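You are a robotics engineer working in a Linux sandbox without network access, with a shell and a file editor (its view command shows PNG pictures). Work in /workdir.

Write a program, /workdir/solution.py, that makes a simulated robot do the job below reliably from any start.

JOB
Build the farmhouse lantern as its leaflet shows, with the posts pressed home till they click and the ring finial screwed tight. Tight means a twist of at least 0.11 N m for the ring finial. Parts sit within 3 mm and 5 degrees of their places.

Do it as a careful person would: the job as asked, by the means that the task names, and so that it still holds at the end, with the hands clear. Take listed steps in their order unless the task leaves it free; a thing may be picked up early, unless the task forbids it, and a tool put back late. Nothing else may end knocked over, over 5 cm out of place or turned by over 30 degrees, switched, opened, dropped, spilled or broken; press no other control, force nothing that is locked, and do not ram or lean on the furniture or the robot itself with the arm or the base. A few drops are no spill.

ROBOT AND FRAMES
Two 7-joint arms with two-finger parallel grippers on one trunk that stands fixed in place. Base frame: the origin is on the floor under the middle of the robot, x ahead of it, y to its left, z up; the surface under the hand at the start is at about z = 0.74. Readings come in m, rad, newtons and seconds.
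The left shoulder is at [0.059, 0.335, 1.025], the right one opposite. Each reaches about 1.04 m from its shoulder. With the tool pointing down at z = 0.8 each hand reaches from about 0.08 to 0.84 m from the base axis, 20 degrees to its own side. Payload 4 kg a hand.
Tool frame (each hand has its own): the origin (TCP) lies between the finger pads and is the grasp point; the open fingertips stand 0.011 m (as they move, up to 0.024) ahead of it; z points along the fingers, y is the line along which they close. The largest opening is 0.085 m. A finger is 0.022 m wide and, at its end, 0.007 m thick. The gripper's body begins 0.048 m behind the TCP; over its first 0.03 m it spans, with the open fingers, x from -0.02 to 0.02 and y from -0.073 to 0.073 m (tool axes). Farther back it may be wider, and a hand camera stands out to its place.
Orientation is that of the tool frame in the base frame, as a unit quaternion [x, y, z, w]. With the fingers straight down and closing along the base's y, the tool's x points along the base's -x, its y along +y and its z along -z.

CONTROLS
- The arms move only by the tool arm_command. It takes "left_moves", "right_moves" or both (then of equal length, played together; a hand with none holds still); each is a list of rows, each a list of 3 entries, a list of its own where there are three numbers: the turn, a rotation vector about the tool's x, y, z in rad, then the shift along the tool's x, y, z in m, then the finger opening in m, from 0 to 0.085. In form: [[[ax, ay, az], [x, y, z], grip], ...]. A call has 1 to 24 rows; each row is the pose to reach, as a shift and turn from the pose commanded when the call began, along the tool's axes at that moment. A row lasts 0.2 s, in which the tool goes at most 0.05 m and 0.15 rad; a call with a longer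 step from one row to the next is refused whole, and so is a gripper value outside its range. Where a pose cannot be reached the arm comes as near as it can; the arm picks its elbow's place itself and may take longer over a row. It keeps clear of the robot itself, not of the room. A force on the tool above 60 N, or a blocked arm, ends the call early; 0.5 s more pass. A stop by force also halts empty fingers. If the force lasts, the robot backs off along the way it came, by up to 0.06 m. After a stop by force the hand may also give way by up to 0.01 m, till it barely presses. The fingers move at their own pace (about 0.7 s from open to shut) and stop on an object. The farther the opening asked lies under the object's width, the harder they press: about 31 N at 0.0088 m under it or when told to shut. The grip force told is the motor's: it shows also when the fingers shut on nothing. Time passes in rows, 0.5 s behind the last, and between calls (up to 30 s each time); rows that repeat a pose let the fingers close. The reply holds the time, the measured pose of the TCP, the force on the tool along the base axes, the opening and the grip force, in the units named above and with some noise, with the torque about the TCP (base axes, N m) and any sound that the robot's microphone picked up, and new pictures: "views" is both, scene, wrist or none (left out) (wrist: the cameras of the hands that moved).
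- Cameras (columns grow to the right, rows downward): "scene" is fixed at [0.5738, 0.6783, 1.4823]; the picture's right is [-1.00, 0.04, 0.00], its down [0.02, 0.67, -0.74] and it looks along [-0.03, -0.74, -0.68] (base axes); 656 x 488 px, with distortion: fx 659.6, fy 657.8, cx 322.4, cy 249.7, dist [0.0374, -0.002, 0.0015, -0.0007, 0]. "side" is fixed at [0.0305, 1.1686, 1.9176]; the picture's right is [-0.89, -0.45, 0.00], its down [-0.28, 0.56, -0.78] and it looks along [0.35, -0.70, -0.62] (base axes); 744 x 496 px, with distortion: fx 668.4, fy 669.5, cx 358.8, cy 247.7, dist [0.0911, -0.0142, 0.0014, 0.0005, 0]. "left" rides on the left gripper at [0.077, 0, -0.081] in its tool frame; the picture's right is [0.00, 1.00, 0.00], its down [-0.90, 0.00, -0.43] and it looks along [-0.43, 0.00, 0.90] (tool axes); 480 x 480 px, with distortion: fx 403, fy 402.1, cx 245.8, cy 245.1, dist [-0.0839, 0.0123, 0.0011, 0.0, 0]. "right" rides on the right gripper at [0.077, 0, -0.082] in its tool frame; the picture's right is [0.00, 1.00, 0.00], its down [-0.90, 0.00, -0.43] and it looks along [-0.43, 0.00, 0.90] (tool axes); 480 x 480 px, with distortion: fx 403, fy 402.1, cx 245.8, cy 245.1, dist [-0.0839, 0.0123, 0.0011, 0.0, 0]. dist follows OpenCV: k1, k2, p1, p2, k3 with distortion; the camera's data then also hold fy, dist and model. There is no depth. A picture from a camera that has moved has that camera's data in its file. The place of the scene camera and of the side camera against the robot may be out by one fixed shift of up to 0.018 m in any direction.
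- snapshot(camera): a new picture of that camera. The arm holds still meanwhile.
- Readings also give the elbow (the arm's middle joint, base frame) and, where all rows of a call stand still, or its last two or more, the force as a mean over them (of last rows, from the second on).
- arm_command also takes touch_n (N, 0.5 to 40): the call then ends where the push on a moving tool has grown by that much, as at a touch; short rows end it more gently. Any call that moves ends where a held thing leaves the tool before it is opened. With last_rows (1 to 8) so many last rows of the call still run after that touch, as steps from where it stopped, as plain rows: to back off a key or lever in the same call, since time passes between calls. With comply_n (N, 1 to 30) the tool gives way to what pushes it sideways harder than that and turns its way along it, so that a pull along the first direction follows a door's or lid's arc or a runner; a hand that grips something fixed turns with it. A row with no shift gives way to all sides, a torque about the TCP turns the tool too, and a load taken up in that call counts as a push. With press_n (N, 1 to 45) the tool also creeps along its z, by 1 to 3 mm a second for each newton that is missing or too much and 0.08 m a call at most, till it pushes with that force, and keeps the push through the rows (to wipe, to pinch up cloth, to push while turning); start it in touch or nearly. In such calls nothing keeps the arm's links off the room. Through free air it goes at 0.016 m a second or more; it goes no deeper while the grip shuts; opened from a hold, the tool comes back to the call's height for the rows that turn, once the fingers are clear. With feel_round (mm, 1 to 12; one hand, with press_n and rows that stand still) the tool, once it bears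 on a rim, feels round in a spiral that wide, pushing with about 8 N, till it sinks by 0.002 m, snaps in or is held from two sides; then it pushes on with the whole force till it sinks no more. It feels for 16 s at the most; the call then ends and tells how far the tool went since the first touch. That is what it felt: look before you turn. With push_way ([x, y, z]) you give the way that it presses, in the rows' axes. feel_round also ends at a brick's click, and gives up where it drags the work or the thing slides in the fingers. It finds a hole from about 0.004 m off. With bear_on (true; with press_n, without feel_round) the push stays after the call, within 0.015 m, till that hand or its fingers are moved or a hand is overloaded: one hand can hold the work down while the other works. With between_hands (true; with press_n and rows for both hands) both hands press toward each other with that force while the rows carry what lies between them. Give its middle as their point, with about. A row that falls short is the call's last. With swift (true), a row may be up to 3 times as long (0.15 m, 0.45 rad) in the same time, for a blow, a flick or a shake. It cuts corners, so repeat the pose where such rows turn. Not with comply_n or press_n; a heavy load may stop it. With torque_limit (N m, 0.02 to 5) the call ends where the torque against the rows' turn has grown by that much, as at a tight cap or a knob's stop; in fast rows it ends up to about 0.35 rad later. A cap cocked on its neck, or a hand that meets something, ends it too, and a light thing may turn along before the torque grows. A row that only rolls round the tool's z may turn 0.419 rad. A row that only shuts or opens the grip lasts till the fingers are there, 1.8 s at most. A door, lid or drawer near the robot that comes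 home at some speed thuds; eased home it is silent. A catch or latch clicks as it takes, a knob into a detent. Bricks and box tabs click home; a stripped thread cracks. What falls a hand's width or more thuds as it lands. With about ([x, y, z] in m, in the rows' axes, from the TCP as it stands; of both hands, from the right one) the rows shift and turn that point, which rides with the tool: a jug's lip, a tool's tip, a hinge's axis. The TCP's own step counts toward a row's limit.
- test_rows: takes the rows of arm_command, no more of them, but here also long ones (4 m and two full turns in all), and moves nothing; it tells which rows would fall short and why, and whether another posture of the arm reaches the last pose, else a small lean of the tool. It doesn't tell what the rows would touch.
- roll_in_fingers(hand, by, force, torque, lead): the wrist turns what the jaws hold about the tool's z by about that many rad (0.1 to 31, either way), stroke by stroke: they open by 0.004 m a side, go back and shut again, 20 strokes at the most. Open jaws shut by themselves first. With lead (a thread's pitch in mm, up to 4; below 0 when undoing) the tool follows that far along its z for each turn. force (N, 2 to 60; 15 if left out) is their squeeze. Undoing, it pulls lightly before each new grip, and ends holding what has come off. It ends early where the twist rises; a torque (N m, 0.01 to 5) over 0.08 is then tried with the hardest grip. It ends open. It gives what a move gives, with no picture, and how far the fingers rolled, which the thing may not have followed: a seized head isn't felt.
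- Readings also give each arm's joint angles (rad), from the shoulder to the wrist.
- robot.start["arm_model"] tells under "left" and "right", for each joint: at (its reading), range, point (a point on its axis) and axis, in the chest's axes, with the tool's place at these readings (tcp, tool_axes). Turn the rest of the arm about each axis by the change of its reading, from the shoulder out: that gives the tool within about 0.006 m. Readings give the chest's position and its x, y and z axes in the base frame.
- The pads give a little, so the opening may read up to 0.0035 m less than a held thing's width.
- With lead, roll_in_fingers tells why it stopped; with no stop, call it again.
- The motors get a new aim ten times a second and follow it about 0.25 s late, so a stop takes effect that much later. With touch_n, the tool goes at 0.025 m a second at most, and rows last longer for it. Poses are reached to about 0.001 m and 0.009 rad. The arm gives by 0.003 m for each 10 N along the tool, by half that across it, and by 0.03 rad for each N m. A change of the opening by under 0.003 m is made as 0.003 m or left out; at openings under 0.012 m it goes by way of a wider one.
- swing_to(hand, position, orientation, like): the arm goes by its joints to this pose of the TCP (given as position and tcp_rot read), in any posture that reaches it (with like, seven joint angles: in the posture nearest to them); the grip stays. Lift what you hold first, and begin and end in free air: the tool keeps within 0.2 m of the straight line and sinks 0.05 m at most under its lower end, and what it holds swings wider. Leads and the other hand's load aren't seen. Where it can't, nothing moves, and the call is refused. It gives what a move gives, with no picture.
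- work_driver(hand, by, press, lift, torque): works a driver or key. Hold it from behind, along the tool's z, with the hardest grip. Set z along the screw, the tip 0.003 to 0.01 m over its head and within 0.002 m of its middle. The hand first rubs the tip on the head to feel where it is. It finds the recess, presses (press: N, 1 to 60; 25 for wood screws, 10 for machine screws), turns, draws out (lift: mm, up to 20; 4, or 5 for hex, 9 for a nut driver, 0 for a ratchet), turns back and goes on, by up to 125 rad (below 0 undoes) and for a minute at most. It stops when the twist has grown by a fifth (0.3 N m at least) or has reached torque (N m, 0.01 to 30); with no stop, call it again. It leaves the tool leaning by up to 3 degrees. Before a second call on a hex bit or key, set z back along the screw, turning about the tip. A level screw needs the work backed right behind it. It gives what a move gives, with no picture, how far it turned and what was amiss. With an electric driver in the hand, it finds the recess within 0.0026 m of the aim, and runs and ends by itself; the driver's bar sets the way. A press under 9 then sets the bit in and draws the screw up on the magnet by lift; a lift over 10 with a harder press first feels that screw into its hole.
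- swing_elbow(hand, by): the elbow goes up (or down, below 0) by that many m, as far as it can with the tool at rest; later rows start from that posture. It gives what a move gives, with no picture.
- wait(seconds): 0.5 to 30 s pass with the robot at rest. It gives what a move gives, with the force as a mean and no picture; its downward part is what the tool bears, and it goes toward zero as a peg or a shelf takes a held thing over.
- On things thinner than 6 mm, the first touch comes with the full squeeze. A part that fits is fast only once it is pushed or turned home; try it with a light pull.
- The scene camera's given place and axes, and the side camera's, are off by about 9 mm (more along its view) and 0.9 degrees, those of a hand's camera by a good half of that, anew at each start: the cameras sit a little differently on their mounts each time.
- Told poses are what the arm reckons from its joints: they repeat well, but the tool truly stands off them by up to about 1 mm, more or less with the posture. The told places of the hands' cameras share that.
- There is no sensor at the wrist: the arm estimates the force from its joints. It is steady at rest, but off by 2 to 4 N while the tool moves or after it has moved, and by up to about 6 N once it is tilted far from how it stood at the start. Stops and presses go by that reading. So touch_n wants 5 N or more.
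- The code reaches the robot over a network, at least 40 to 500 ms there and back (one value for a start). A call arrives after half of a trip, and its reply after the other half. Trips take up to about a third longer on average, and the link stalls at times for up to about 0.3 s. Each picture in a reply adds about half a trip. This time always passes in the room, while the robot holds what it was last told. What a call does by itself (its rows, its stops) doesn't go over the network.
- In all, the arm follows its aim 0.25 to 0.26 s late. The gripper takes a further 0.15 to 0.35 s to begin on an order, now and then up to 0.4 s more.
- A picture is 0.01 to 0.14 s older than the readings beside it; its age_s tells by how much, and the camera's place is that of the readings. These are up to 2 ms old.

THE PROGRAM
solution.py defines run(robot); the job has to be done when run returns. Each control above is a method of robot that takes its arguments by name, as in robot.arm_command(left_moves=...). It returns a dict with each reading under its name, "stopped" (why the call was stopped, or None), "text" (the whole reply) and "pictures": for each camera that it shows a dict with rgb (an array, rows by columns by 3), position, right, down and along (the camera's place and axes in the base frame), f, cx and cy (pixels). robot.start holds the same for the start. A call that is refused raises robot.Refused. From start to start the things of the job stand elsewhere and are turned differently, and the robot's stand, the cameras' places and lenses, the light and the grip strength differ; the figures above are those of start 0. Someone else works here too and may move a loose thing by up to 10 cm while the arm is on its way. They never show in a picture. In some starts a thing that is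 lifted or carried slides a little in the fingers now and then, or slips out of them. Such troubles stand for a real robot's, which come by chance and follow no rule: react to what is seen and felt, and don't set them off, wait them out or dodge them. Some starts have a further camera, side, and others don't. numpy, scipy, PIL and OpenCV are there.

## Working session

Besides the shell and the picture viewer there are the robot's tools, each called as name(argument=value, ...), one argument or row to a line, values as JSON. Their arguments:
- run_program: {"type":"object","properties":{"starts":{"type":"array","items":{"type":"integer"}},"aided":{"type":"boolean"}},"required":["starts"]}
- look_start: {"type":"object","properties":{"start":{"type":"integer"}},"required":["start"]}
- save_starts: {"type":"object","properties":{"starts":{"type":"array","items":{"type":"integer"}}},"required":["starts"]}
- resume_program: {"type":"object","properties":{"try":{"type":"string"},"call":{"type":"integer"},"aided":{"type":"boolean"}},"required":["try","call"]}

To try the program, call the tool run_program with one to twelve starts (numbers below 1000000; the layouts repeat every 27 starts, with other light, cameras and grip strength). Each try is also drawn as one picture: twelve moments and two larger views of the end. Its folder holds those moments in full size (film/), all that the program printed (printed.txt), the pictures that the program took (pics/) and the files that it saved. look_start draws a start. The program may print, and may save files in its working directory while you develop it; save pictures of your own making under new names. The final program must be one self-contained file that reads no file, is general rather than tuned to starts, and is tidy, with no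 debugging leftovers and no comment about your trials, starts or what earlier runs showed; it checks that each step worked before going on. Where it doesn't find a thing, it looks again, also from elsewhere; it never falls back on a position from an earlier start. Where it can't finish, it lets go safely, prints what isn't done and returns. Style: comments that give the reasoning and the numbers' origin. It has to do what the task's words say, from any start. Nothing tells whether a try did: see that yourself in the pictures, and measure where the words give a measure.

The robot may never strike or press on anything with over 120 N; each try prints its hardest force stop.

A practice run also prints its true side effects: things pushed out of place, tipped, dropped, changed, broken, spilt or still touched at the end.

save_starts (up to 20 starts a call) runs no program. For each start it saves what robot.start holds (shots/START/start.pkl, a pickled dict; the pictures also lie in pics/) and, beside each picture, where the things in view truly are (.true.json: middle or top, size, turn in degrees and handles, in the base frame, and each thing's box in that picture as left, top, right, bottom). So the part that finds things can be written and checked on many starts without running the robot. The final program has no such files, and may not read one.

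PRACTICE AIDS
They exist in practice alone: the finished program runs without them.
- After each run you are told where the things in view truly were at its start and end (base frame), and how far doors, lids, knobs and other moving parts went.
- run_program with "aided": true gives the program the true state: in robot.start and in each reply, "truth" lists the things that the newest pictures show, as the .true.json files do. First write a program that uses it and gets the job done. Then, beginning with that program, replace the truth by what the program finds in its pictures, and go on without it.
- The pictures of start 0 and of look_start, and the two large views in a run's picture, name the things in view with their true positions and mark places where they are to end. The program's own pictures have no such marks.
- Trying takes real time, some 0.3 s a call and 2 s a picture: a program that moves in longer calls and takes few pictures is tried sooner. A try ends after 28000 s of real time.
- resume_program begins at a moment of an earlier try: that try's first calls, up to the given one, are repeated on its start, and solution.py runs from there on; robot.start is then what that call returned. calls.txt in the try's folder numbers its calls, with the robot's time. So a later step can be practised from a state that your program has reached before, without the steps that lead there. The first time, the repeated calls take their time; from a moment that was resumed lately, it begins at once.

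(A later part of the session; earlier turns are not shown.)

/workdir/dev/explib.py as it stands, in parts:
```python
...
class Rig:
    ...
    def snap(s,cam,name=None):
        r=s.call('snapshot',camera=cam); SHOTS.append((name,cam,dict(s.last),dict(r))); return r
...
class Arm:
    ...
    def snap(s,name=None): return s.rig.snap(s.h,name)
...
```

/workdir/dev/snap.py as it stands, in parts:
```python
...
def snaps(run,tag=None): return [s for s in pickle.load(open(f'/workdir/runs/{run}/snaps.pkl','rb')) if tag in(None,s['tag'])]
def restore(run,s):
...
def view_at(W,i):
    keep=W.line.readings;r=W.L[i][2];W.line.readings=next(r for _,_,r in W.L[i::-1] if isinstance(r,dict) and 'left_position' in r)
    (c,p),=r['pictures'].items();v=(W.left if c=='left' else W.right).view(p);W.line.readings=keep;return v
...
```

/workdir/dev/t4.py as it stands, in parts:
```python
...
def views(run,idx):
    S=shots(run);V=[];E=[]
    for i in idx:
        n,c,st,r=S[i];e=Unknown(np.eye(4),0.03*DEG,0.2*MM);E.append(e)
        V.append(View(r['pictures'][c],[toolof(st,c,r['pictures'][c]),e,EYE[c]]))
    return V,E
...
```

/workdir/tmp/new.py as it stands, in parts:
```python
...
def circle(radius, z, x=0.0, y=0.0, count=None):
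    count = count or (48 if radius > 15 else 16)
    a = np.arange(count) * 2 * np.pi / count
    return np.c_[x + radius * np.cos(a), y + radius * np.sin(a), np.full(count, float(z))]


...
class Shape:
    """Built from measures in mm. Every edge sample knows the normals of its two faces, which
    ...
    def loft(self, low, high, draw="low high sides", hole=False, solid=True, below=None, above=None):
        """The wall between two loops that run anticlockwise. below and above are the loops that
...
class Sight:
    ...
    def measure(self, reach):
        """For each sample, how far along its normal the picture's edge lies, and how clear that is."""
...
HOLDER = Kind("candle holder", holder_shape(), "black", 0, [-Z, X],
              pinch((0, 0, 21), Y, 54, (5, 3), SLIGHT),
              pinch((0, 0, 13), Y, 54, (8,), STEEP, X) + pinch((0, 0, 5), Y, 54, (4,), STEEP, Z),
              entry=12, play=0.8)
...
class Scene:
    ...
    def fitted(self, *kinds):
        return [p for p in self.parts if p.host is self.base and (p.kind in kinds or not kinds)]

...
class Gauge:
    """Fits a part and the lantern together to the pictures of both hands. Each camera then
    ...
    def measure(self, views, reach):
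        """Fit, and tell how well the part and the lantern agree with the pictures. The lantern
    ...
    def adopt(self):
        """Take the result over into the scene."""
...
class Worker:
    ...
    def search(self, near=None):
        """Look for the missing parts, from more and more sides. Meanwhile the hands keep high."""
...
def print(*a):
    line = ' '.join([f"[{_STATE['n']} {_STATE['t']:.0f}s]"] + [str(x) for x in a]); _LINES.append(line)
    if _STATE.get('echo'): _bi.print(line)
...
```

View /workdir/tmp/a.png

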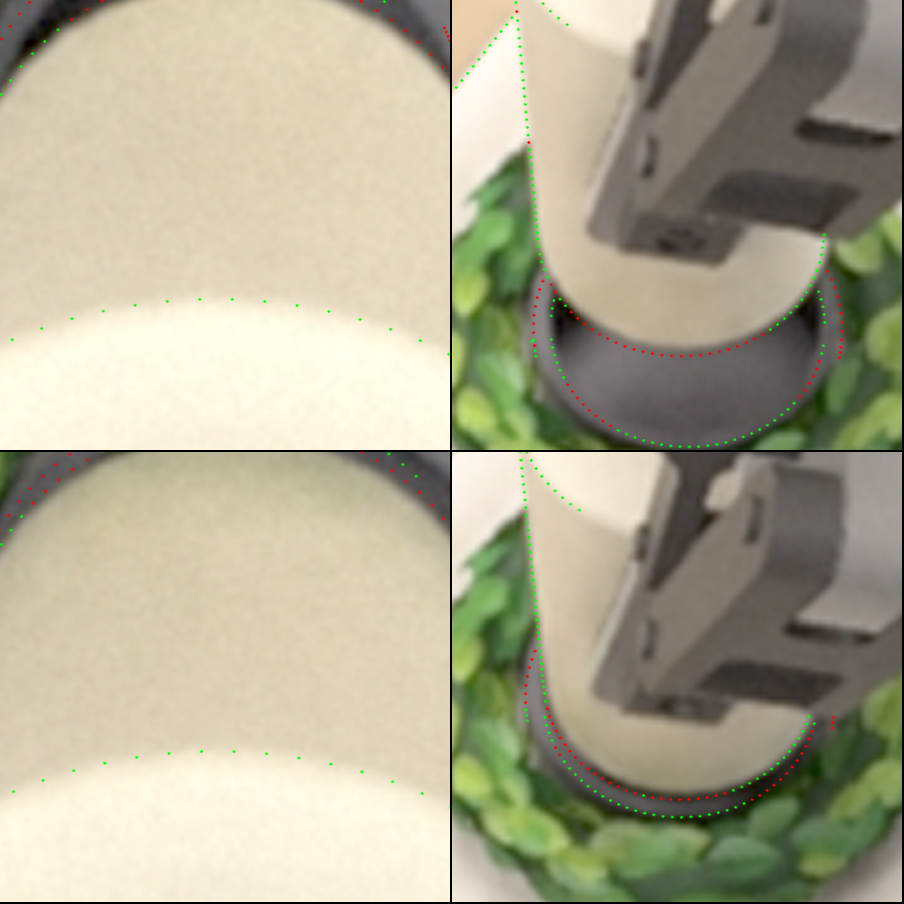

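```bash
cd /workdir; cat src/b_view.py
```

```text
# ------------------------------------------------------------------------------------------
# Pictures, and fitting shapes to their edges
# ------------------------------------------------------------------------------------------

class Unknown:
    """A pose to be estimated, with its prior spread about and along its own axes."""

    def __init__(self, T, turn_sigma, shift_sigma):
        self.T = self.prior = np.array(T, float)
        self.sigma = np.r_[np.broadcast_to(turn_sigma, 3), np.broadcast_to(shift_sigma, 3)]


class Inverse:
    """The inverse of an Unknown, as a link in a chain of poses."""

    def __init__(self, of):
        self.of = of

    @property
    def T(self):
        return inv(self.of.T)


def product(chain):
    T = np.eye(4)
    for link in chain:
        T = T @ (link if isinstance(link, np.ndarray) else link.T)
    return T


def backwards(chain):
    return [inv(k) if isinstance(k, np.ndarray) else k.of if isinstance(k, Inverse) else Inverse(k) for k in chain[::-1]]


def slopes(chain, points, gains, unknowns):
    """How gains . (chain @ points) changes with small turns and shifts of the unknowns."""
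    rows = np.zeros((len(points), 6 * len(unknowns)))
    for k, link in enumerate(chain):
        inverted = isinstance(link, Inverse)
        for column, unknown in enumerate(unknowns):
            if unknown is (link.of if inverted else link):
                cut = k if inverted else k + 1
                local = gains @ product(chain[:cut])[:3, :3]
                moved = np.c_[np.cross(apply(product(chain[cut:]), points), local), local]
                rows[:, 6 * column:6 * column + 6] += -moved if inverted else moved
    return rows


def sample(image, pixels):
    """Bilinear look-up for any array of pixel places."""
    flat = pixels.reshape(-1, 2).astype(np.float32)
    padded = np.pad(flat, ((0, -len(flat) % 1024), (0, 0))).reshape(-1, 1024, 2)
    values = cv2.remap(image, padded, None, cv2.INTER_LINEAR, borderMode=cv2.BORDER_REPLICATE)
    return values.reshape((-1,) + image.shape[2:])[:len(flat)].reshape(pixels.shape[:-1] + image.shape[2:])


class View:
    """One picture. chain is the camera's pose as a product of known and unknown poses; screens
    are the bodies of the robot as they stood when it was taken."""

    def __init__(self, picture, chain, screens=()):
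        self.picture, self.chain, self.screens = picture, list(chain), list(screens)
        self.focal = np.array([picture["f"], picture.get("fy", picture["f"])])
        self.centre = np.array([picture["cx"], picture["cy"]])
        self.dist = np.asarray(picture.get("dist", np.zeros(5)), float)
        self.size = np.array(picture["rgb"].shape[1::-1])

    @cached_property
    def image(self):
        return cv2.GaussianBlur(self.picture["rgb"].astype(np.float32), (0, 0), 0.6)

    @cached_property
    def colours(self):
        return colours(self.image)

    @property
    def T(self):
        return product(self.chain)

    def pixels(self, points):
        """Camera frame to pixels, by OpenCV's lens model. What is behind or far aside lands far out."""
        p = np.clip(points[..., :2] / np.maximum(points[..., 2:], 1e-3), -1.5, 1.5)
        x, y = p[..., 0], p[..., 1]
        k1, k2, p1, p2, k3 = self.dist
        r2 = x * x + y * y
        radial = 1 + r2 * (k1 + r2 * (k2 + r2 * k3))
        bent = np.stack([x * radial + 2 * p1 * x * y + p2 * (r2 + 2 * x * x),
                         y * radial + p1 * (r2 + 2 * y * y) + 2 * p2 * x * y], -1)
        return bent * self.focal + self.centre

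    def project(self, points):
        return self.pixels(apply(inv(self.T), points))

    def inside(self, pixels, border=3):
        return ((pixels > border) & (pixels < self.size - 1 - border)).all(-1)

    def on_plane(self, pixels, z):
        """The points at height z that these pixels look at."""
        K = np.array([[self.focal[0], 0, self.centre[0]], [0, self.focal[1], self.centre[1]], [0, 0, 1]])
        flat = cv2.undistortPoints(np.asarray(pixels, float).reshape(-1, 1, 2), K, self.dist)[:, 0]
        T = self.T
        rays = np.c_[flat, np.ones(len(flat))] @ T[:3, :3].T
        return T[:3, 3] + rays * ((z - T[2, 3]) / np.minimum(rays[:, 2], -1e-3))[:, None]

    def hidden(self, points, bodies):
        """Which of these points (base frame) lie behind the robot or one of the bodies."""
        eye = self.T[:3, 3]
        hidden = np.zeros(len(points), bool)
        for body in self.screens + list(bodies):
            back = inv(body.T)
            local, lens = apply(back, points), apply(back, eye)
            for solid in body.solids:
                if solid.distance(lens) > 3 * MM:
                    hidden |= solid.hides(lens, local, 0.8 * MM)
        return hidden


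class Sight:
    """One shape in one view. chain leads from the shape's frame to the camera's; others are
    the bodies that may stand in front of it."""

    FAINT = 2.5  # grey levels per pixel; the grain alone gives up to about 2

    def __init__(self, view, shape, chain, others=()):
        self.view, self.shape, self.chain, self.others = view, shape, chain, others
        self.grain = max(1.0, shape.leaves * view.focal[0] / max(product(chain)[2, 3], 0.05))   # pixels that count as one
        self.choose()

    @cached_property
    def image(self):
        if not self.shape.leaves:
            return self.view.image
        return cv2.GaussianBlur(40 * (1 - self.view.colours["green"]), (0, 0), 0.4 * self.grain)[..., None]

    def choose(self):
        """Keep the edge samples that can be seen from the camera."""
        M = product(self.chain)
        eye = inv(M)[:3, 3]
        s = self.shape.samples
        towards = unit(eye - s[:, :3])
        first, second = (s[:, 6:9] * towards).sum(1), (s[:, 9:12] * towards).sum(1)
        # A crease beside a face that is seen nearly edge-on merges with that face's far edge.
        keep = ((first > 0) != (second > 0)) | ((s[:, 12] > 0) & (np.minimum(first, second) > 0.08))
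        s = s[keep & (np.abs((s[:, 3:6] * towards).sum(1)) < 0.998)]
        s = s[self.view.inside(self.view.pixels(apply(M, s[:, :3])))]
        if len(s):
            for solid in self.shape.solids:
                s = s[~solid.hides(eye, s[:, :3], -0.25 * MM)]
            s = s[~self.view.hidden(apply(self.view.T @ M, s[:, :3]), self.others)]
        self.samples = s

    def lay_out(self):
        """Pixels of the samples, their outward normals in the picture, and how many pixels a
        sample moves along that normal for a step in the camera's frame."""
        M, s = product(self.chain), self.samples
        points = apply(M, s[:, :3])
        self.at = self.view.pixels(points)
        slope = np.stack([self.view.pixels(points + 1e-5 * axis) - self.at for axis in np.eye(3)], -1) / 1e-5
        along = np.einsum("nij,nj->ni", slope, s[:, 3:6] @ M[:3, :3].T)
        normal = unit(along[:, ::-1] * [1, -1])
        gain = np.einsum("ni,nij->nj", normal, slope)
        sign = np.where((gain * ((s[:, 6:9] + s[:, 9:12]) @ M[:3, :3].T)).sum(1) < 0, -1.0, 1.0)[:, None]
        self.normal, self.gain = normal * sign * self.grain, gain * sign / self.grain
        # Samples closer than two pixels tell the same thing, so they share one vote.
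        self.vote = np.minimum(norm(along) * self.shape.SPACING * MM / (2 * self.grain), 1.0)

    def measure(self, reach):
        """For each sample, how far along its normal the picture's edge lies, and how clear that is."""
        self.lay_out()
        steps = np.arange(-reach - 1.5, reach + 1.6, 0.5)
        line = self.at[:, None] + steps[:, None] * self.normal[:, None]
        beside = (self.normal[:, ::-1] * [1, -1])[:, None]
        profile = sum(sample(self.image, line + k * beside) for k in (-1, 0, 1)) / 3
        change = profile[:, 2:] - profile[:, :-2]
        strength = np.sqrt((change ** 2).mean(-1))
        strength[(self.samples[:, 13:] > 0) & (change.sum(-1) < 0)] = 0
        before, here, after = strength[:, :-2], strength[:, 1:-1], strength[:, 2:]
        peak = (here >= before) & (here > after) & (here > self.FAINT)
        offset = steps[2:-2] + 0.25 * (before - after) / np.minimum(before - 2 * here + after, -1e-6) * peak
        merit = peak * np.sqrt(here) * np.exp(-0.5 * (offset / (0.7 * reach)) ** 2)
        best = np.arange(len(merit)), merit.argmax(1)
        self.offset = offset[best]
        self.clear = np.where(merit[best] > 0, np.clip(here[best] / 12, 0, 1), 0.0)

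    def matched(self, within):
        """The votes of the samples that lie on an edge, and the votes of all that should show."""
        if not len(self.samples):
            return 0.0, 0.0
        self.measure(within + 1)
        return float(self.vote @ ((np.abs(self.offset) < within) & (self.clear > 0.25))), float(self.vote.sum())


def agreement(sights, within=1.2):
    """The share of the expected edges that the pictures show; a mere glimpse counts for little."""
    hits, total = np.sum([(0.0, 0.0)] + [sight.matched(within) for sight in sights], 0)
    return hits / (total + 8)


def unknowns_of(sights):
    links = [link.of if isinstance(link, Inverse) else link for sight in sights for link in sight.chain]
    return list({id(link): link for link in links if isinstance(link, Unknown)}.values())


def fit(sights, reaches=(8, 6, 4, 3, 2, 2, 1.5)):
    """Move the unknown poses till the shapes' edges lie on the pictures' edges: robust least
    squares, with the search narrowing from round to round. One edge is found to about 0.15 px,
    but its samples all err alike; counting 1 px for each keeps the priors at their due weight."""
    unknowns = unknowns_of(sights)
    prior = np.concatenate([u.sigma for u in unknowns]) ** -2
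    for number, reach in enumerate(reaches):
        if number in (2, 5):
            for sight in sights:
                sight.choose()
        seen = [sight for sight in sights if len(sight.samples)]
        if not seen:
            return
        for sight in seen:
            sight.measure(reach)
        J = np.vstack([slopes(sight.chain, sight.samples[:, :3], sight.gain, unknowns) for sight in seen])
        offsets = np.concatenate([sight.offset for sight in seen])
        weights = np.concatenate([sight.clear * sight.vote for sight in seen])
        away = np.concatenate([to_six(inv(u.prior) @ u.T) for u in unknowns])
        step = np.zeros(len(prior))
        for scale in (0.8, 0.5, 0.3, 0.25):
            robust = weights / (1 + ((offsets - J @ step) / (scale * reach)) ** 2) ** 2
            step = np.linalg.solve(J.T @ (J * robust[:, None]) + np.diag(prior), J.T @ (robust * offsets) - prior * away)
        for k, u in enumerate(unknowns):
            u.T = u.T @ from_six(step[6 * k:6 * k + 6])


def doubt(sights, chain, points):
    """How well these sights can tell points at the end of chain (worst sigma; z counts by half)."""
    unknowns = unknowns_of(sights)
    H = np.diag(np.concatenate([u.sigma for u in unknowns]) ** -2)
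    for sight in sights:
        if len(sight.samples):
            sight.lay_out()
            J = slopes(sight.chain, sight.samples[:, :3], sight.gain, unknowns)
            H += J.T @ (J * sight.vote[:, None])
    J = slopes(chain, np.repeat(points, 3, 0), np.tile([X, Y, Z / 2], (len(points), 1)), unknowns)
    return float(np.sqrt(np.diag(J @ np.linalg.solve(H, J.T)).max()))
```

```bash
cd /workdir; sed -n 1,60p src/a_geom.py; echo ......; sed -n '/^class Shape/,$p' src/a_geom.py
```

```text
import heapq
from contextlib import suppress
from functools import cached_property, lru_cache
from itertools import islice

import cv2
import numpy as np
from scipy.spatial import ConvexHull
from scipy.spatial.transform import Rotation

MM = 0.001
DEG = np.pi / 180
X, Y, Z = np.eye(3)


class Mishap(Exception):
    """A step went wrong in a way that a fresh look and another try may mend."""


class NoWay(Mishap):
    """An arm can't get to where it was to go. Nothing else is amiss."""


# ------------------------------------------------------------------------------------------
# Rigid motions, as 4 x 4 matrices
# ------------------------------------------------------------------------------------------

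def norm(v):
    return np.linalg.norm(v, axis=-1)


def unit(v):
    v = np.asarray(v, float)
    return v / np.maximum(norm(v), 1e-12)[..., None]


def pose(axes=None, place=(0, 0, 0)):
    T = np.eye(4)
    if axes is not None:
        T[:3, :3] = axes
    T[:3, 3] = place
    return T


def shift(*by):
    return pose(place=by[0] if len(by) == 1 else by)


def turn(rotation_vector):
    return pose(cv2.Rodrigues(np.asarray(rotation_vector, float))[0])


def turn_about(point, rotation_vector):
    return shift(point) @ turn(rotation_vector) @ shift(-np.asarray(point))


def inv(T):
    return pose(T[:3, :3].T, -T[:3, :3].T @ T[:3, 3])


......
class Shape:
    """Built from measures in mm. Every edge sample knows the normals of its two faces, which
    tell from any side whether it is an outline, a crease or hidden. Of what is added while
    dark is set only the outline counts, since black faces barely differ. A leafy shape is
    matched to the green in a picture, smoothed over the size of its leaves."""

    SPACING = 2.0

    def __init__(self, dark=False, leaves=0.0):
        self.dark, self.leaves = dark, leaves * MM
        self.solids = []
        self.samples = np.zeros((0, 14))  # place, direction, two normals, sharp, dark

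    @cached_property
    def corners(self):
        return np.vstack([solid.corners for solid in self.solids])

    @cached_property
    def middle(self):
        return (self.corners.min(0) + self.corners.max(0)) / 2

    def edge(self, a, b, face, other_face, sharp=True):
        a, b = np.asarray(a, float), np.asarray(b, float)
        count = max(1, round(norm(b - a) / self.SPACING))
        points = a + (np.arange(count)[:, None] + 0.5) / count * (b - a)
        rest = np.r_[unit(b - a), unit(face), unit(other_face), sharp and not self.dark, self.dark]
        self.samples = np.vstack([self.samples, np.c_[points * MM, np.tile(rest, (count, 1))]])

    def solid(self, *corners):
        self.solids.append(Solid(*corners))

    def loft(self, low, high, draw="low high sides", hole=False, solid=True, below=None, above=None):
        """The wall between two loops that run anticlockwise. below and above are the loops that
        the surface goes on to, where it doesn't end in a flat cap."""
        def walls(a, b):
            return unit(np.cross(np.roll(a + b, -1, 0) - a - b, b - a)) * (-1 if hole else 1)

        axis = unit(np.cross(low - low.mean(0), np.roll(low, -1, 0) - low.mean(0)).sum(0))
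        wall = walls(low, high)
        under = np.tile(-axis, (len(low), 1)) if below is None else walls(below, low)
        over = np.tile(axis, (len(low), 1)) if above is None else walls(high, above)
        for i in range(len(low)):
            j = (i + 1) % len(low)
            if "low" in draw:
                self.edge(low[i], low[j], wall[i], under[i])
            if "high" in draw:
                self.edge(high[i], high[j], wall[i], over[i])
            if "sides" in draw:
                self.edge(low[j], high[j], wall[i], wall[j], sharp=wall[i] @ wall[j] < 0.85)
        if solid and not hole:
            step = max(1, len(low) // 24)
            self.solid(low[::step], high[::step])

    def torus(self, radius, tube, where, count):
        """A ring round the z axis of where (whose place is in mm). Leaves stand off by a quarter of their size."""
        def surface(tube, many):
            return [apply(where, circle(radius + tube * np.cos(a), tube * np.sin(a), count=count))
                    for a in np.linspace(0, 2 * np.pi, many, endpoint=False)]

        loops = surface(tube + self.leaves / MM / 4, 24)
        for k, loop in enumerate(loops):
            ahead = np.roll(loop, -1, 0) - loop
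            faces = unit(np.cross(ahead, loop - loops[k - 1])), unit(np.cross(ahead, loops[(k + 1) % 24] - loop))
            rows = np.c_[(loop + ahead / 2) * MM, unit(ahead), faces[0], faces[1], np.zeros(count), np.full(count, self.dark)]
            self.samples = np.vstack([self.samples, rows])
        step = count // 12
        for i in range(0, count, step):
            self.solid(*[loop[[i, (i + step) % count]] for loop in surface(tube, 8)])


class Body:
    """Solids at a pose, and how much further off than usual the hands keep from them."""

    def __init__(self, solids, T, padding=0.0):
        self.solids, self.T, self.padding = solids, T, padding


class Room:
    """Bodies, made ready for asking how near something comes to them."""

    def __init__(self, bodies):
        self.items = [(solid, inv(body.T), body.padding) for body in bodies for solid in body.solids]
        self.normals = np.vstack([solid.normals @ back[:3, :3] for solid, back, _ in self.items])
        self.offsets = np.concatenate([solid.offsets - solid.normals @ back[:3, 3] + padding for solid, back, padding in self.items])
        self.firsts = np.cumsum([0] + [len(solid.offsets) for solid, _, _ in self.items[:-1]])

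    def distances(self, points):
        return np.maximum.reduceat(points @ self.normals.T - self.offsets, self.firsts, axis=1)

    def gap(self, solids, T, enough):
        """The least distance of these solids from the room, or enough if it is more."""
        rough = self.distances(apply(T, [s.middle for s in solids])) - np.array([[s.radius] for s in solids])
        least = enough
        for i, k in sorted(np.argwhere(rough < enough), key=lambda pair: rough[tuple(pair)]):
            if rough[i, k] >= least or least < 0:
                break
            other, back, padding = self.items[k]
            M = back @ T
            close = min(other.distance(apply(M, solids[i].points)).min(), solids[i].distance(apply(inv(M), other.points)).min())
            least = min(least, max(close - padding, rough[i, k]))
        return least
```

```bash
cd /workdir; cat dev/h.py | head -30; cat > dev/s32.py <<'EOF'
exec(open('/workdir/dev/snap.py').read())
import glob
def variant(k):
    s = Shape(dark=True)
    if k==0:
        s.loft(circle(27, 0), circle(27, 26)); s.dark = False
        s.loft(circle(24, 4), circle(24, 26), "high", hole=True)
    if k==1:
        s.loft(circle(27, 0), circle(27, 26),"low sides"); s.dark = False
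        s.loft(circle(27, 0), circle(27, 26),"high",solid=False)
        s.loft(circle(24, 4), circle(24, 26), "high", hole=True)
    if k==2:
        s.loft(circle(27, 0), circle(27, 26))
    return s
V=[variant(k) for k in range(3)]
for run in sorted(glob.glob('/workdir/runs/027_*'))[int(sys.argv[1])::2]:
    run=run.split('/')[-1]
    ss=[s for s in snaps(run,'held') if s['seat'][0]=='candle']
    first=[T for k,h,T,_ in ss[0]['parts'] if k=='candle holder'][0]
    print(run,np.round(first[:2,3]*1000,1))
    for k in range(3):
        HOLDER.shape=V[k];out=[]
        for s in ss[:2]+ss[-1:]:
            W=restore(run,s);h=W.scene.fitted(HOLDER)[0];h.local=first.copy();views=[view_at(W,s['n']-1),view_at(W,s['n'])]
            G=Gauge(W.scene,W.seat,W.part,(views[0].chain[0],W.part.local)).measure(views,7);G.adopt()
            out.append(f"{np.round(h.local[:2,3]*1000,1)} {G.lantern:.2f}")
        print('   ',k,' | '.join(out),' seated off',np.round((W.part.T-h.T)[:2,3]*1000,1))
EOF
(OMP_NUM_THREADS=1 python3 dev/s32.py 0 > tmp/o0.txt &  OMP_NUM_THREADS=1 python3 dev/s32.py 1 > tmp/o1.txt; wait); cat tmp/o0.txt tmp/o1.txt
```

```text
import sys,pickle,glob,time
import numpy as np
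np.set_printoptions(precision=3,suppress=True,linewidth=170)
for _f in sorted(glob.glob('/workdir/src/[a-z]_*.py')): exec(compile(open(_f).read(),_f,'exec'),globals())
from PIL import Image
def six(T): s=to_six(T); return np.r_[s[:3]/DEG,s[3:]/MM]
def draw(view,sights,scale=2,crop=None,gamma=0.8,rgb=None):
    im=(255*((view.picture['rgb'] if rgb is None else rgb)/255.)**gamma).astype(np.uint8)
    im=cv2.resize(im,None,fx=scale,fy=scale,interpolation=cv2.INTER_CUBIC)
    pts=[]
    for s in sights:
        if s.view is not view or not len(s.samples): continue
        s.measure(2.2)
        for a,o,c in zip(s.at,s.offset,s.clear):
            col=(0,255,0) if abs(o)<1.2 and c>0.25 else (255,0,0)
            cv2.circle(im,tuple(np.round(((a+0.5)*scale-0.5)*16).astype(int)),12,col,-1,cv2.LINE_AA,4)
        pts.append(s.at)
    if crop=='auto' and pts:
        p=np.vstack(pts);lo=np.maximum(p.min(0)-12,0).astype(int);hi=(p.max(0)+12).astype(int);crop=(lo[0],lo[1],hi[0],hi[1])
    if crop and crop!='auto': im=im[crop[1]*scale:crop[3]*scale,crop[0]*scale:crop[2]*scale]
    return im
def save(ims,cols=None,path='/workdir/tmp/a.png',maxw=1900):
    cols=cols or len(ims); rows=[]
    for k in range(0,len(ims),cols):
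        r=ims[k:k+cols];H=max(o.shape[0] for o in r)
        rows.append(np.hstack([np.pad(o,((0,H-o.shape[0]+2),(0,2),(0,0))) for o in r]))
    W=max(r.shape[1] for r in rows)
    M=np.vstack([np.pad(r,((0,0),(0,W-r.shape[1]),(0,0))) for r in rows])
    f=min(1,maxw/M.shape[1],1500/M.shape[0])
    if f<1: M=cv2.resize(M,None,fx=f,fy=f,interpolation=cv2.INTER_AREA)
027_start162 [ 0. -0.]
    0 [ 0.2 -0.1] 0.91 | [ 0.2 -0.1] 0.92 | [-0.2 -0.2] 0.93  seated off [-1.   0.8]
    1 [ 0.2 -0.1] 0.94 | [ 0.2 -0.1] 0.94 | [-0.7  0.1] 0.92  seated off [-0.4  0.5]
    2 [0.  0.8] 0.91 | [0.3 0.5] 0.92 | [ 0.1 -0. ] 0.93  seated off [-1.3  0.7]
027_start171 [0.  0.2]
    0 [0.1 0.2] 0.90 | [0.1 0.3] 0.91 | [0.2 0.3] 0.92  seated off [ 0.6 -1.3]
    1 [0.  0.2] 0.94 | [0.  0.3] 0.94 | [0.  0.2] 0.94  seated off [ 0.7 -1.2]
    2 [ 1.7 -1.2] 0.95 | [ 1.  -0.3] 0.93 | [0.9 0.1] 0.93  seated off [-0.2 -1. ]
027_start173 [ 0.6 -0.6]
    0 [ 0.7 -0.5] 0.90 | [ 1.6 -1.7] 0.89 | [ 0.4 -0.5] 0.92  seated off [0.7 0.5]
    1 [ 0.6 -0.5] 0.94 | [ 0.6 -0.5] 0.93 | [ 0.4 -0.6] 0.89  seated off [0.8 0.6]
    2 [0.7 0.6] 0.93 | [0.7 0.3] 0.93 | [ 0.6 -0.6] 0.92  seated off [0.5 0.6]
027_start177 [-0.3 -0.3]
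    0 [-0.1 -0.4] 0.89 | [-0.1 -0.4] 0.92 | [-0.5 -0.4] 0.93  seated off [0.4 0.4]
    1 [-0.1 -0.4] 0.93 | [-0.2 -0.4] 0.95 | [-0.6 -0.5] 0.91  seated off [0.5 0.4]
    2 [-0.6  0.9] 0.93 | [0.4 0.1] 0.93 | [ 0.3 -0.6] 0.93  seated off [-0.4  0.5]
027_start179 [ 0.5 -0.2]
    0 [ 0.6 -0.3] 0.89 | [ 0.6 -0.3] 0.93 | [ 3.4 -0.5] 0.92  seated off [-2.5  0.4]
    1 [ 0.5 -0.3] 0.92 | [ 0.6 -0.4] 0.96 | [ 0.5 -0.2] 0.96  seated off [0.4 0.1]
    2 [ 0.6 -0.1] 0.91 | [ 0.4 -1.2] 0.94 | [ 0.5 -0.2] 0.93  seated off [0.5 0. ]
027_start186 [0.9 0.2]
    0 [1.  0.3] 0.90 | [1.  0.3] 0.91 | [0.2 0.4] 0.91  seated off [-0.2  0.2]
    1 [0.9 0.3] 0.93 | [0.9 0.3] 0.94 | [0.2 0.4] 0.92  seated off [-0.2  0.2]
    2 [ 1.8 -1.5] 0.92 | [ 1.3 -0.7] 0.93 | [0.8 0.9] 0.92  seated off [-0.8 -0.3]
027_start167 [ 0.8 -0.2]
    0 [ 0.8 -0.2] 0.91 | [ 0.8 -0.2] 0.91 | [ 0.4 -0.3] 0.93  seated off [0.1 0.2]
    1 [ 0.8 -0.2] 0.95 | [ 0.8 -0.2] 0.94 | [ 0.1 -0.2] 0.92  seated off [0.3 0.1]
    2 [ 1.4 -1.2] 0.93 | [ 1.3 -0.8] 0.92 | [ 1.1 -0.5] 0.94  seated off [-0.6  0.5]
027_start172 [ 0.6 -0.1]
    0 [ 0.8 -0.2] 0.91 | [ 1.2 -1.7] 0.91 | [ 0.7 -0. ] 0.93  seated off [ 0.6 -0.5]
    1 [ 0.7 -0.2] 0.95 | [ 0.7 -0.2] 0.95 | [ 0.7 -0.2] 0.92  seated off [ 0.6 -0.4]
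    2 [0.4 1.5] 0.94 | [0.4 0.7] 0.94 | [ 0.6 -0.1] 0.92  seated off [ 0.7 -0.5]
027_start175 [-0.   0.1]
    0 [-1.5  2.3] 0.89 | [0.  0.1] 0.92 | [-0.6  0.6] 0.93  seated off [-0.3  1.5]
    1 [0. 0.] 0.90 | [0. 0.] 0.94 | [-0.7  0.8] 0.94  seated off [-0.3  1.2]
    2 [0.6 0.4] 0.90 | [-1.5  1.9] 0.94 | [0.2 0. ] 0.94  seated off [-1.1  2.1]
027_start178 [0.6 0.2]
    0 [0.5 0.2] 0.90 | [0.9 0.2] 0.92 | [0.6 0.3] 0.92  seated off [1.4 0. ]
    1 [0.5 0.3] 0.95 | [0.8 0.2] 0.96 | [0.6 0.3] 0.92  seated off [1.4 0. ]
    2 [ 1.2 -0.8] 0.93 | [ 1.2 -0.6] 0.92 | [0.6 0.1] 0.91  seated off [1.3 0.3]
027_start183 [0.3 0.2]
    0 [0.4 0.2] 0.90 | [ 0.5 -0.4] 0.92 | [0.2 0.1] 0.92  seated off [0.4 0.4]
    1 [0.3 0.2] 0.95 | [0.3 0.1] 0.93 | [ 0.1 -0. ] 0.91  seated off [0.5 0.5]
    2 [ 0.2 -1.6] 0.92 | [0.3 0.2] 0.91 | [0.3 0.7] 0.92  seated off [ 0.3 -0.2]
027_start188 [-0.3  0.2]
    0 [-1.7  2.3] 0.88 | [-0.2  0.2] 0.92 | [ 0.3 -0.3] 0.89  seated off [-0.8  2.4]
    1 [-0.2  0.1] 0.92 | [-0.2  0.1] 0.93 | [ 0.1 -0.3] 0.85  seated off [-0.6  2.4]
    2 [1.  0.4] 0.91 | [ 0.5 -0.3] 0.93 | [ 0.3 -0.3] 0.94  seated off [-0.8  2.4]
```

```bash
cd /workdir; cat > dev/s31.py <<'EOF'
exec(open('/workdir/dev/snap.py').read())
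import glob
for run in sorted(glob.glob('/workdir/runs/'+sys.argv[1]+'_*')):
    run=run.split('/')[-1];out={}
    for s in snaps(run):
        P={k:T for k,h,T,_ in s['parts'] if h=='base'}
        for k,h,T,_ in s['parts']:
            if h!='base': continue
            if k=='post': d=np.abs(np.abs(T[:2,3])-0.052).max()
            elif k in('top frame','candle holder'): d=np.abs(T[:2,3]).max()
            elif k=='roof': d=np.abs((T-P['top frame'])[:2,3]).max()
            elif k=='disc': d=np.abs((T-P['roof'])[:2,3]).max()
            else: continue
            out[k]=max(out.get(k,0),round(float(d)*1000,1))
    print(run,out)
EOF
OMP_NUM_THREADS=1 python3 dev/s31.py 027; grep -c "sink" runs/027_*/log.txt | tr '\n' ' '; echo; python3 - <<'EOF'
import glob,re,collections
# entries per part
C=collections.defaultdict(list)
for f in sorted(glob.glob('/workdir/runs/027_*/log.txt')):
    n=0
    for l in open(f):
        if '     sink' in l: n+=1
        m=re.search(r'done: (.*)',l)
        if m and n: C[re.sub(r' \d','',m.group(1))].append(n);n=0
for k,v in C.items(): print(k,v)
EOF
```

```text
027_start162 {'candle holder': 0.4, 'post': 2.2, 'top frame': 1.1, 'roof': 0.6, 'disc': 1.7}
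027_start167 {'candle holder': 0.9, 'post': 0.8, 'top frame': 0.8, 'roof': 0.9, 'disc': 0.7}
027_start171 {'candle holder': 0.4, 'post': 0.7, 'top frame': 1.3, 'roof': 0.8, 'disc': 2.2}
027_start172 {'candle holder': 0.9, 'post': 0.7, 'top frame': 0.8, 'roof': 1.0, 'disc': 0.9}
027_start173 {'candle holder': 0.8, 'post': 0.5, 'top frame': 0.7, 'roof': 0.9, 'disc': 0.6}
027_start175 {'candle holder': 4.0, 'post': 1.9, 'top frame': 3.6, 'roof': 0.7, 'disc': 0.9}
027_start177 {'candle holder': 0.6, 'post': 0.8, 'top frame': 0.8, 'roof': 0.8, 'disc': 0.8}
027_start178 {'candle holder': 0.8, 'post': 0.9, 'top frame': 1.2, 'roof': 1.1, 'disc': 2.2}
027_start179 {'candle holder': 3.1, 'post': 1.2, 'top frame': 3.3, 'roof': 0.7, 'disc': 0.9}
027_start183 {'candle holder': 0.4, 'post': 0.7, 'top frame': 0.6, 'roof': 0.4, 'disc': 0.4}
027_start186 {'candle holder': 1.3, 'post': 0.7, 'top frame': 0.5, 'roof': 0.9, 'disc': 0.4}
027_start188 {'candle holder': 4.9, 'post': 0.7, 'top frame': 0.7, 'roof': 0.8, 'disc': 0.7}
runs/027_start162/log.txt:15 runs/027_start167/log.txt:16 runs/027_start171/log.txt:15 runs/027_start172/log.txt:15 runs/027_start173/log.txt:17 runs/027_start175/log.txt:22 runs/027_start177/log.txt:17 runs/027_start178/log.txt:24 runs/027_start179/log.txt:16 runs/027_start183/log.txt:16 runs/027_start186/log.txt:16 runs/027_start188/log.txt:25 
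candle holder [1, 1, 1, 1, 1, 1, 1, 1, 1, 1, 1, 1]
wreath [1, 1, 1, 1, 1, 1, 1, 1, 1, 1, 1, 1]
candle [1, 1, 1, 1, 1, 2, 1, 1, 1, 1, 1, 9]
post [1, 1, 1, 1, 2, 1, 1, 1, 1, 1, 1, 1, 1, 1, 1, 1, 1, 1, 1, 1, 1, 1, 1, 2, 1, 1, 1, 1, 1, 1, 1, 1, 1, 1, 1, 1, 1, 1, 1, 1, 1, 1, 1, 1, 2, 1, 1, 1]
panel [1, 1, 1, 1, 1, 1, 1, 1, 1, 1, 1, 1, 1, 1, 1, 1, 1, 1, 3, 1, 1, 3, 4, 1, 1, 3, 1, 1, 1, 1, 1, 1, 2, 1, 1, 1, 1, 1, 1, 2, 1, 2, 1, 1, 2, 1, 1, 1]
top frame [1, 1, 1, 1, 1, 1, 1, 1, 1, 1, 1, 1]
roof [1, 1, 1, 1, 1, 1, 1, 1, 1, 1, 1, 1]
disc [1, 1, 1, 1, 1, 1, 1, 1, 1, 1, 1, 1]
ring finial [1, 1, 1, 1, 1, 1, 1, 10, 1, 1, 1, 1]
```

```bash
cd /workdir; awk '/done: disc/{f=1} f' runs/027_start178/log.txt | sed 's/     //' | cut -c1-185 | head -130
```

```text
[427 825s] done: disc
[431 836s] approach left take lean 0 cam -93 at [0.54 0.22 0.79] | leave lean 0 cam -0 at [0.66 0.03 1.03]
[431 836s] viewpoint right lean 95 cam -120 at [ 0.61 -0.05  0.99] 2.6s
[433 840s] refine_askew ring finial edges 0.74 colour [0.74 1.  ] moved [-0.05 -0.   -0.11  0.55  0.3  -0.09] 
[435 843s] refine_askew ring finial edges 0.77 colour [0.75 1.  ] moved [ 0.03  0.01 -0.1  -0.02 -0.01  0.12] 
[437 846s] refine_askew ring finial edges 0.70 colour [0.79 0.81] moved [-0.02  0.   -0.25  0.01 -0.18  0.23] 
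[440 850s] take width 6.8 in hand [0.   0.01 0.   0.45 0.   1.03]
[444 857s] gauge_held ring finial agree 0.76 lantern 0.91 slid [ 0.03 -1.12  1.57  0.58  0.07  0.14] base [ 0.16  0.27 -0.15  0.11] 6.2s
[444 857s] align feet [ 0.72 -0.04 31.1 ] turn [ 1.94  3.29 -0.  ] 
[448 866s] gauge_held ring finial agree 0.73 lantern 0.88 slid [ 0.03  0.34  0.01  0.03 -0.   -0.5 ] base [ 0.21 -0.09  0.1  -0.35] 6.4s
[448 866s] align feet [-0.35  0.1   5.14] turn [ 0.47  1.53 -0.  ] 
[450 876s] arm_command left stopped in row 6 (left hand): the force on the too  F [2.2, -0.9, 1.7]
[450 876s] sink feet [-0.77  0.28  1.12] turn [ 0.37  1.07 -0.  ]
[452 876s] gauge_held ring finial agree 0.73 lantern 0.84 slid [ 0.4  -1.73 -0.28  0.36  0.2   0.3 ] base [ 0.02 -0.01  0.07  0.06] 6.0s
[452 876s] align feet [-0.59  0.17  0.74] turn [ 0.   -0.71 -0.  ] 
[455 885s] arm_command left stopped in row 6 (left hand): the force on the too  F [0.6, -1.2, 2.2]
[455 885s] sink feet [-0.41 -0.53  1.55] turn [-0.02 -0.02 -0.  ]
[457 885s] gauge_held ring finial agree 0.69 lantern 0.78 slid [ 0.08 -0.27 -0.32  0.11  0.1   0.13] base [ 0.32  0.3  -0.24  0.17] 6.3s
[457 885s] align feet [-1.45 -0.09  1.25] turn [-0.05 -0.25 -0.  ] 
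[460 895s] arm_command left stopped in row 7 (left hand): the force on the too  F [0.2, -1.0, 1.9]
[460 895s] sink feet [-0.13  1.21  1.46] turn [-0.06  0.2  -0.  ]
[462 895s] gauge_held ring finial agree 0.69 lantern 0.75 slid [ 0.05 -0.11 -0.07 -0.08  0.01  0.07] base [ 0.36  0.13 -0.12 -0.13] 6.2s
[462 895s] follow_lantern True  11.3s
[462 895s] gauge_held ring finial agree 0.69 lantern 0.75 slid [ 0.07 -0.09 -0.07 -0.09  0.01  0.07] base [ 0.01 -0.21 -0.16 -0.06] 6.5s
[462 895s] align feet [-1.73  0.31  1.51] turn [-0.14  0.12  0.  ] 
[465 923s] arm_command left stopped in row 7 (left hand): the force on the too  F [1.6, 0.6, 1.7]
[465 923s] sink feet [-1.29 -1.11  0.61] turn [-0.25 -0.11  0.  ]
[467 923s] gauge_held ring finial agree 0.67 lantern 0.79 slid [ 0.04 -0.32  0.1   0.22  0.01 -0.23] base [-0.15  0.11  0.6  -0.09] 6.3s
[467 923s] align feet [-1.03 -0.06  0.94] turn [-0.28 -0.44 -0.  ] 
[470 934s] arm_command left stopped in row 8 (left hand): the force on the too  F [-0.9, 0.7, 2.2]
[470 934s] sink feet [ 0.35 -0.91  1.06] turn [0.05 0.25 0.  ]
[472 934s] gauge_held ring finial agree 0.71 lantern 0.83 slid [ 0.03 -1.17  0.13  0.5  -0.   -0.11] base [ 0.21 -0.16 -0.82  0.18] 6.5s
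[472 934s] align feet [-0.65  0.51  0.99] turn [ 0.04 -0.93 -0.  ] 
[475 944s] arm_command left stopped in row 7 (left hand): the force on the too  F [1.0, 0.0, 2.2]
[475 944s] sink feet [-2.19  1.53  1.01] turn [-0.43 -0.13 -0.  ]
[477 944s] gauge_held ring finial agree 0.67 lantern 0.81 slid [-0.2  -0.24 -0.46 -0.11 -0.09  0.08] base [-0.01 -0.1   0.46 -0.01] 6.2s
[477 944s] align feet [-1.02  0.03  0.93] turn [-0.19 -0.38 -0.  ] 
[480 954s] arm_command left stopped in row 6 (left hand): the force on the too  F [-1.2, -0.4, 1.4]
[480 954s] sink feet [ 0.02 -0.85  1.24] turn [-0.08 -0.04 -0.  ]
[482 954s] gauge_held ring finial agree 0.61 lantern 0.83 slid [ 0.99  1.33 -1.25 -0.79  0.57 -0.18] base [ 0.03  0.4  -0.12 -0.06] 7.0s
[482 954s] align feet [-1.25  0.17  1.48] turn [-0.98  1.25 -0.  ] 
[485 965s] arm_command left stopped in row 8 (left hand): the force on the too  F [-0.6, 0.0, 0.2]
[485 965s] sink feet [0.04 0.97 1.45] turn [ 0.16  0.21 -0.  ]
[487 965s] gauge_held ring finial agree 0.58 lantern 0.85 slid [ 0.46 -0.08 -0.66 -0.05  0.21  0.13] base [-0.06 -0.62 -0.09 -0.03] 6.5s
[487 965s] align feet [0.04 1.27 1.35] turn [-0.34  0.19 -0.  ] 
[490 974s] arm_command left stopped in row 3 (left hand): the force on the too  F [0.1, 1.0, -0.3]
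[490 974s] sink feet [-1.06  0.63  1.05] turn [-0.56  0.2  -0.  ]
[492 974s] gauge_held ring finial agree 0.56 lantern 0.85 slid [ 0.33  0.48 -0.38 -0.16  0.17 -0.22] base [ 0.07  0.51 -0.35  0.03] 6.7s
[492 974s] align feet [0.01 1.22 1.24] turn [-0.81  0.64 -0.  ] 
[495 985s] arm_command left stopped in row 5 (left hand): the force on the too  F [-1.5, 0.0, 0.8]
[495 985s] sink feet [-0.27 -0.66  2.44] turn [-0.15 -0.07 -0.  ]
[499 988s] gauge_free ring finial True agree 0.88 lantern 0.81 base [ 1.38 -1.23 -2.16 -0.04] error [-0.03 -0.75 -0.    0.19 -0.18  0.34] to go 6.24 yaw -180 
[500 990s] approach left take lean 2 cam 1 at [0.66 0.03 1.03] | leave lean 0 cam 0 at [0.66 0.03 1.03]
[500 990s] viewpoint right lean 95 cam -120 at [ 0.57 -0.11  1.02] 1.1s
[505 998s] gauge_free ring finial True agree 0.70 lantern 0.87 base [-0.16 -0.74  0.25  0.11] error [-0.   -0.12  0.    0.16 -0.1   0.45] to go 6.35 yaw 179 
[508 1004s] press 7 at [ 657.2   30.9 1029.3] F [ 2.3 -0.6  7.8] M [0.45 0.11 0.08]
[509 1009s] roll 120 {'press_n': 7, 'torque_limit': 0.45} -> False at 93 z 1029.8 F [ 0.1 -1.4  7.8] M [0.05 0.28 0.23] open 6.8
[510 1010s] roll 7 {'press_n': 7, 'torque_limit': 0.45} -> False at 100 z 1029.9 F [-0.2 -0.6  6.6] M [0.14 0.01 0.13] open 6.8
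[511 1012s] press 7 at [ 656.1   30.9 1029.9] F [-0.1 -0.6  6.8] M [0.14 0.02 0.12]
[514 1018s] roll -180  -> False at -76 z 1031.0 F [-1.3 -0.2  1. ] M [ 0.05 -0.56  0.02] open 60.0
[516 1018s] gauge_free ring finial True agree 0.75 lantern 0.84 base [ 0.12 -0.25 -0.45 -0.12] error [-0.04 -0.17  0.   -0.06  0.12  0.3 ] to go 6.20 yaw 53 
[519 1024s] press 7 at [ 655.5   31.7 1030.4] F [ 0.4 -1.7  7.1] M [ 0.45 -0.13  0.13]
[520 1029s] roll 120 {'press_n': 7, 'torque_limit': 0.45} -> False at 42 z 1029.4 F [ 1.2 -0.9  6.6] M [0.01 0.15 0.03] open 7.1
[521 1033s] roll 58 {'press_n': 7, 'torque_limit': 0.45} -> False at 99 z 1030.2 F [-0.2 -0.7  7.9] M [0.21 0.29 0.  ] open 6.8
[522 1034s] press 7 at [ 654.8   31.2 1030.2] F [ 0.  -0.7  7.8] M [ 0.23  0.27 -0.01]
[525 1041s] roll -180  -> False at -79 z 1031.3 F [-1.4 -1.1 -0.7] M [ 0.07 -0.5   0.23] open 60.4
[527 1041s] gauge_free ring finial True agree 0.76 lantern 0.85 base [ 0.63 -0.95 -0.17  0.16] error [-0.1  -0.91  0.   -0.03  0.16  0.  ] to go 5.47 yaw 55 
[530 1047s] press 7 at [ 654.3   32.4 1030.3] F [ 1.4 -1.5  7.7] M [0.35 0.14 0.13]
[531 1052s] roll 120 {'press_n': 7, 'torque_limit': 0.45} -> False at 39 z 1029.8 F [ 0.4 -0.4  5.5] M [ 0.46 -0.18  0.09] open 6.8
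[532 1055s] roll 61 {'press_n': 7, 'torque_limit': 0.45} -> False at 99 z 1030.5 F [-0.1 -0.3  8. ] M [0.13 0.23 0.09] open 6.8
[533 1057s] press 7 at [ 653.9   32.1 1030.5] F [-0.3 -0.2  7. ] M [0.12 0.2  0.09]
[536 1063s] roll -180  -> False at -78 z 1030.5 F [-0.2 -1.3  1.2] M [ 0.16 -0.21  0.17] open 60.4
[538 1063s] gauge_free ring finial True agree 0.73 lantern 0.85 base [ 0.09 -0.1  -0.   -0.11] error [-0.01 -0.29  0.    0.05  0.13  0.  ] to go 5.14 yaw 54 
[541 1069s] press 7 at [ 654.4   32.5 1029. ] F [ 1.  -1.3  6.5] M [0.36 0.03 0.32]
[542 1074s] roll 120 {'press_n': 7, 'torque_limit': 0.45} -> False at 40 z 1028.0 F [ 0.8 -1.   7.4] M [-0.03  0.12  0.02] open 7.1
[543 1078s] roll 60 {'press_n': 7, 'torque_limit': 0.45} -> False at 99 z 1028.3 F [ 1.4 -0.8  6.8] M [0.08 0.24 0.05] open 6.8
[544 1079s] press 7 at [ 654.2   32.1 1028.4] F [ 1.2 -0.4  7. ] M [0.1  0.28 0.06]
[547 1086s] roll -180  -> False at -78 z 1029.0 F [ 0.7 -0.9  0.2] M [ 0.17 -0.21  0.05] open 59.7
[549 1086s] gauge_free ring finial True agree 0.75 lantern 0.85 base [0.07 0.25 0.07 0.27] error [-0.28 -0.71 -0.    0.07  0.05  0.  ] to go 4.59 yaw 55 
[552 1093s] roll 179  -> False at 97 z 1029.9 F [ 0.5 -1.4 -0.6] M [ 0.14 -0.39  0.01] open 12.1
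[554 1098s] roll -180  -> False at -79 z 1030.3 F [-1.1 -1.1  0.4] M [ 0.12 -0.53  0.18] open 60.0
[556 1098s] gauge_free ring finial True agree 0.82 lantern 0.84 base [-0.07 -0.3  -0.05 -0.23] error [-0.18 -1.67 -0.    0.15  0.06 -0.  ] to go 4.07 yaw 67 
[559 1106s] roll 191  -> False at 96 z 1030.0 F [-1.  -2.7  0.9] M [ 0.25 -0.5   0.29] open 12.4
[561 1111s] roll -180  -> False at -81 z 1029.7 F [-1.6 -0.8  1. ] M [ 0.07 -0.51  0.03] open 60.4
[563 1111s] gauge_free ring finial True agree 0.85 lantern 0.89 base [-0.03  0.52  0.59 -0.34] error [-0.16 -1.4   0.    0.15  0.12 -0.  ] to go 3.49 yaw 68 
[566 1119s] roll 193  -> False at 97 z 1028.1 F [-0.6 -1.2  0.7] M [ 0.   -0.34  0.11] open 12.4
[568 1124s] roll -180  -> False at -79 z 1028.7 F [-0.3 -1.6  0.1] M [ 0.42 -0.26  0.09] open 60.0
[570 1124s] gauge_free ring finial True agree 0.83 lantern 0.89 base [-0.   -0.29 -0.27  0.32] error [-0.17 -0.99  0.    0.07  0.08  0.  ] to go 3.01 yaw 67 
[573 1132s] roll 191  -> False at 96 z 1028.5 F [-1.2 -0.3  0.7] M [-0.12 -0.36  0.16] open 12.1
[575 1137s] roll -180  -> False at -81 z 1028.3 F [-0.8 -0.6  1.4] M [ 0.28 -0.4   0.1 ] open 60.4
[577 1137s] gauge_free ring finial True agree 0.84 lantern 0.90 base [0.05 0.1  0.37 0.12] error [-0.13 -1.26  0.    0.05  0.1   0.  ] to go 2.53 yaw 68 
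[580 1144s] roll 193  -> False at 97 z 1027.5 F [ 0.8  0.7 -0.8] M [-0.09 -0.1   0.08] open 12.1
[582 1149s] roll -180  -> False at -80 z 1027.8 F [ 1.6 -1.1  0.8] M [ 0.16 -0.02 -0.04] open 60.0
[584 1149s] gauge_free ring finial True agree 0.85 lantern 0.90 base [ 0.03  0.09 -0.32 -0.38] error [-0.15 -0.74 -0.    0.04  0.08 -0.  ] to go 2.05 yaw 68 
[587 1157s] roll 191  -> False at 97 z 1027.6 F [-0.5 -1.1  0.6] M [ 0.25 -0.37  0.1 ] open 12.8
[589 1162s] roll -180  -> False at -79 z 1026.7 F [-0.3 -0.9  1.6] M [ 0.14 -0.3   0.08] open 60.0
[591 1162s] gauge_free ring finial True agree 0.85 lantern 0.89 base [ 0.03 -0.05 -0.22  0.53] error [-0.19 -0.23  0.   -0.01  0.08  0.  ] to go 1.57 yaw 69 
[594 1170s] roll 192  -> False at 97 z 1026.9 F [-0.7  0.4  1.2] M [ 0.06 -0.3  -0.04] open 12.4
[596 1175s] roll -180  -> False at -80 z 1026.9 F [-0.9 -0.4  0.5] M [-0.07 -0.48  0.02] open 60.4
[598 1175s] gauge_free ring finial True agree 0.84 lantern 0.90 base [ 0.03 -0.12  0.39 -0.  ] error [-0.13 -0.16  0.    0.04  0.06  0.  ] to go 1.14 yaw 69 
[601 1181s] press 25 at [ 655.4   31.8 1024.8] F [ 4.6 -3.5 23.8] M [0.54 0.41 0.13]
[602 1186s] roll 120 {'press_n': 25, 'torque_limit': 0.3} -> False at 26 z 1023.0 F [-1.8  2.9 24. ] M [-0.16  0.23  0.12] open 7.1
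[603 1190s] roll 74 {'press_n': 25, 'torque_limit': 0.3} -> False at 98 z 1022.1 F [ 4.7 -1.5 27.1] M [0.15 0.61 0.07] open 7.1
[604 1192s] press 7 at [ 656.4   33.3 1022.1] F [ 0.9 -0.2  7.3] M [ 0.13  0.11 -0.01]
[607 1199s] roll -180  -> False at -80 z 1023.7 F [ 0.4 -1.2  1. ] M [ 0.1  -0.09 -0.02] open 60.4
[609 1199s] gauge_free ring finial True agree 0.79 lantern 0.90 base [ 0.12  0.12  0.39 -0.32] error [ 0.01 -0.05 -0.    0.03  0.15  0.  ] to go 0.65 yaw 55 
[612 1205s] press 25 at [ 655.8   33.3 1023.8] F [ 4.8 -3.6 25. ] M [ 0.62  0.65 -0.02]
[613 1210s] arm_command left stopped in row 15 (left hand): the torque grew by   F [-1.3, -0.6, 1.0]
[613 1210s] roll 120 {'press_n': 25, 'torque_limit': 0.3} -> True at -9 z 1022.5 F [-1.3 -0.6  1. ] M [ 0.18 -0.49  0.03] open 7.1
[614 1212s] press 25 at [ 656.9   32.5 1022.3] F [-2.4  0.3 24.4] M [ 0.28 -0.34  0.05]
[615 1213s] roll 4 {'press_n': 25} -> False at -6 z 1022.2 F [-1.4  0.7 26.2] M [ 0.17 -0.1   0.36] open 7.1
[616 1214s] roll 4 {'press_n': 25} -> False at -3 z 1022.2 F [-5.2  1.2 24.5] M [ 0.15 -0.53  0.47] open 7.1
[617 1216s] press 7 at [ 658.    32.7 1022.1] F [-1.7 -0.2  6.2] M [-0.01 -0.53  0.27]
[621 1218s] gauge_free ring finial True agree 0.80 lantern 0.88 base [-0.09 -0.19  0.25 -0.09] error [ 0.02  0.12 -0.    0.07 -0.08  0.  ] to go 0.54 yaw 156 
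[622 1221s] done: ring finial
[622 1221s] The lantern is built.
```

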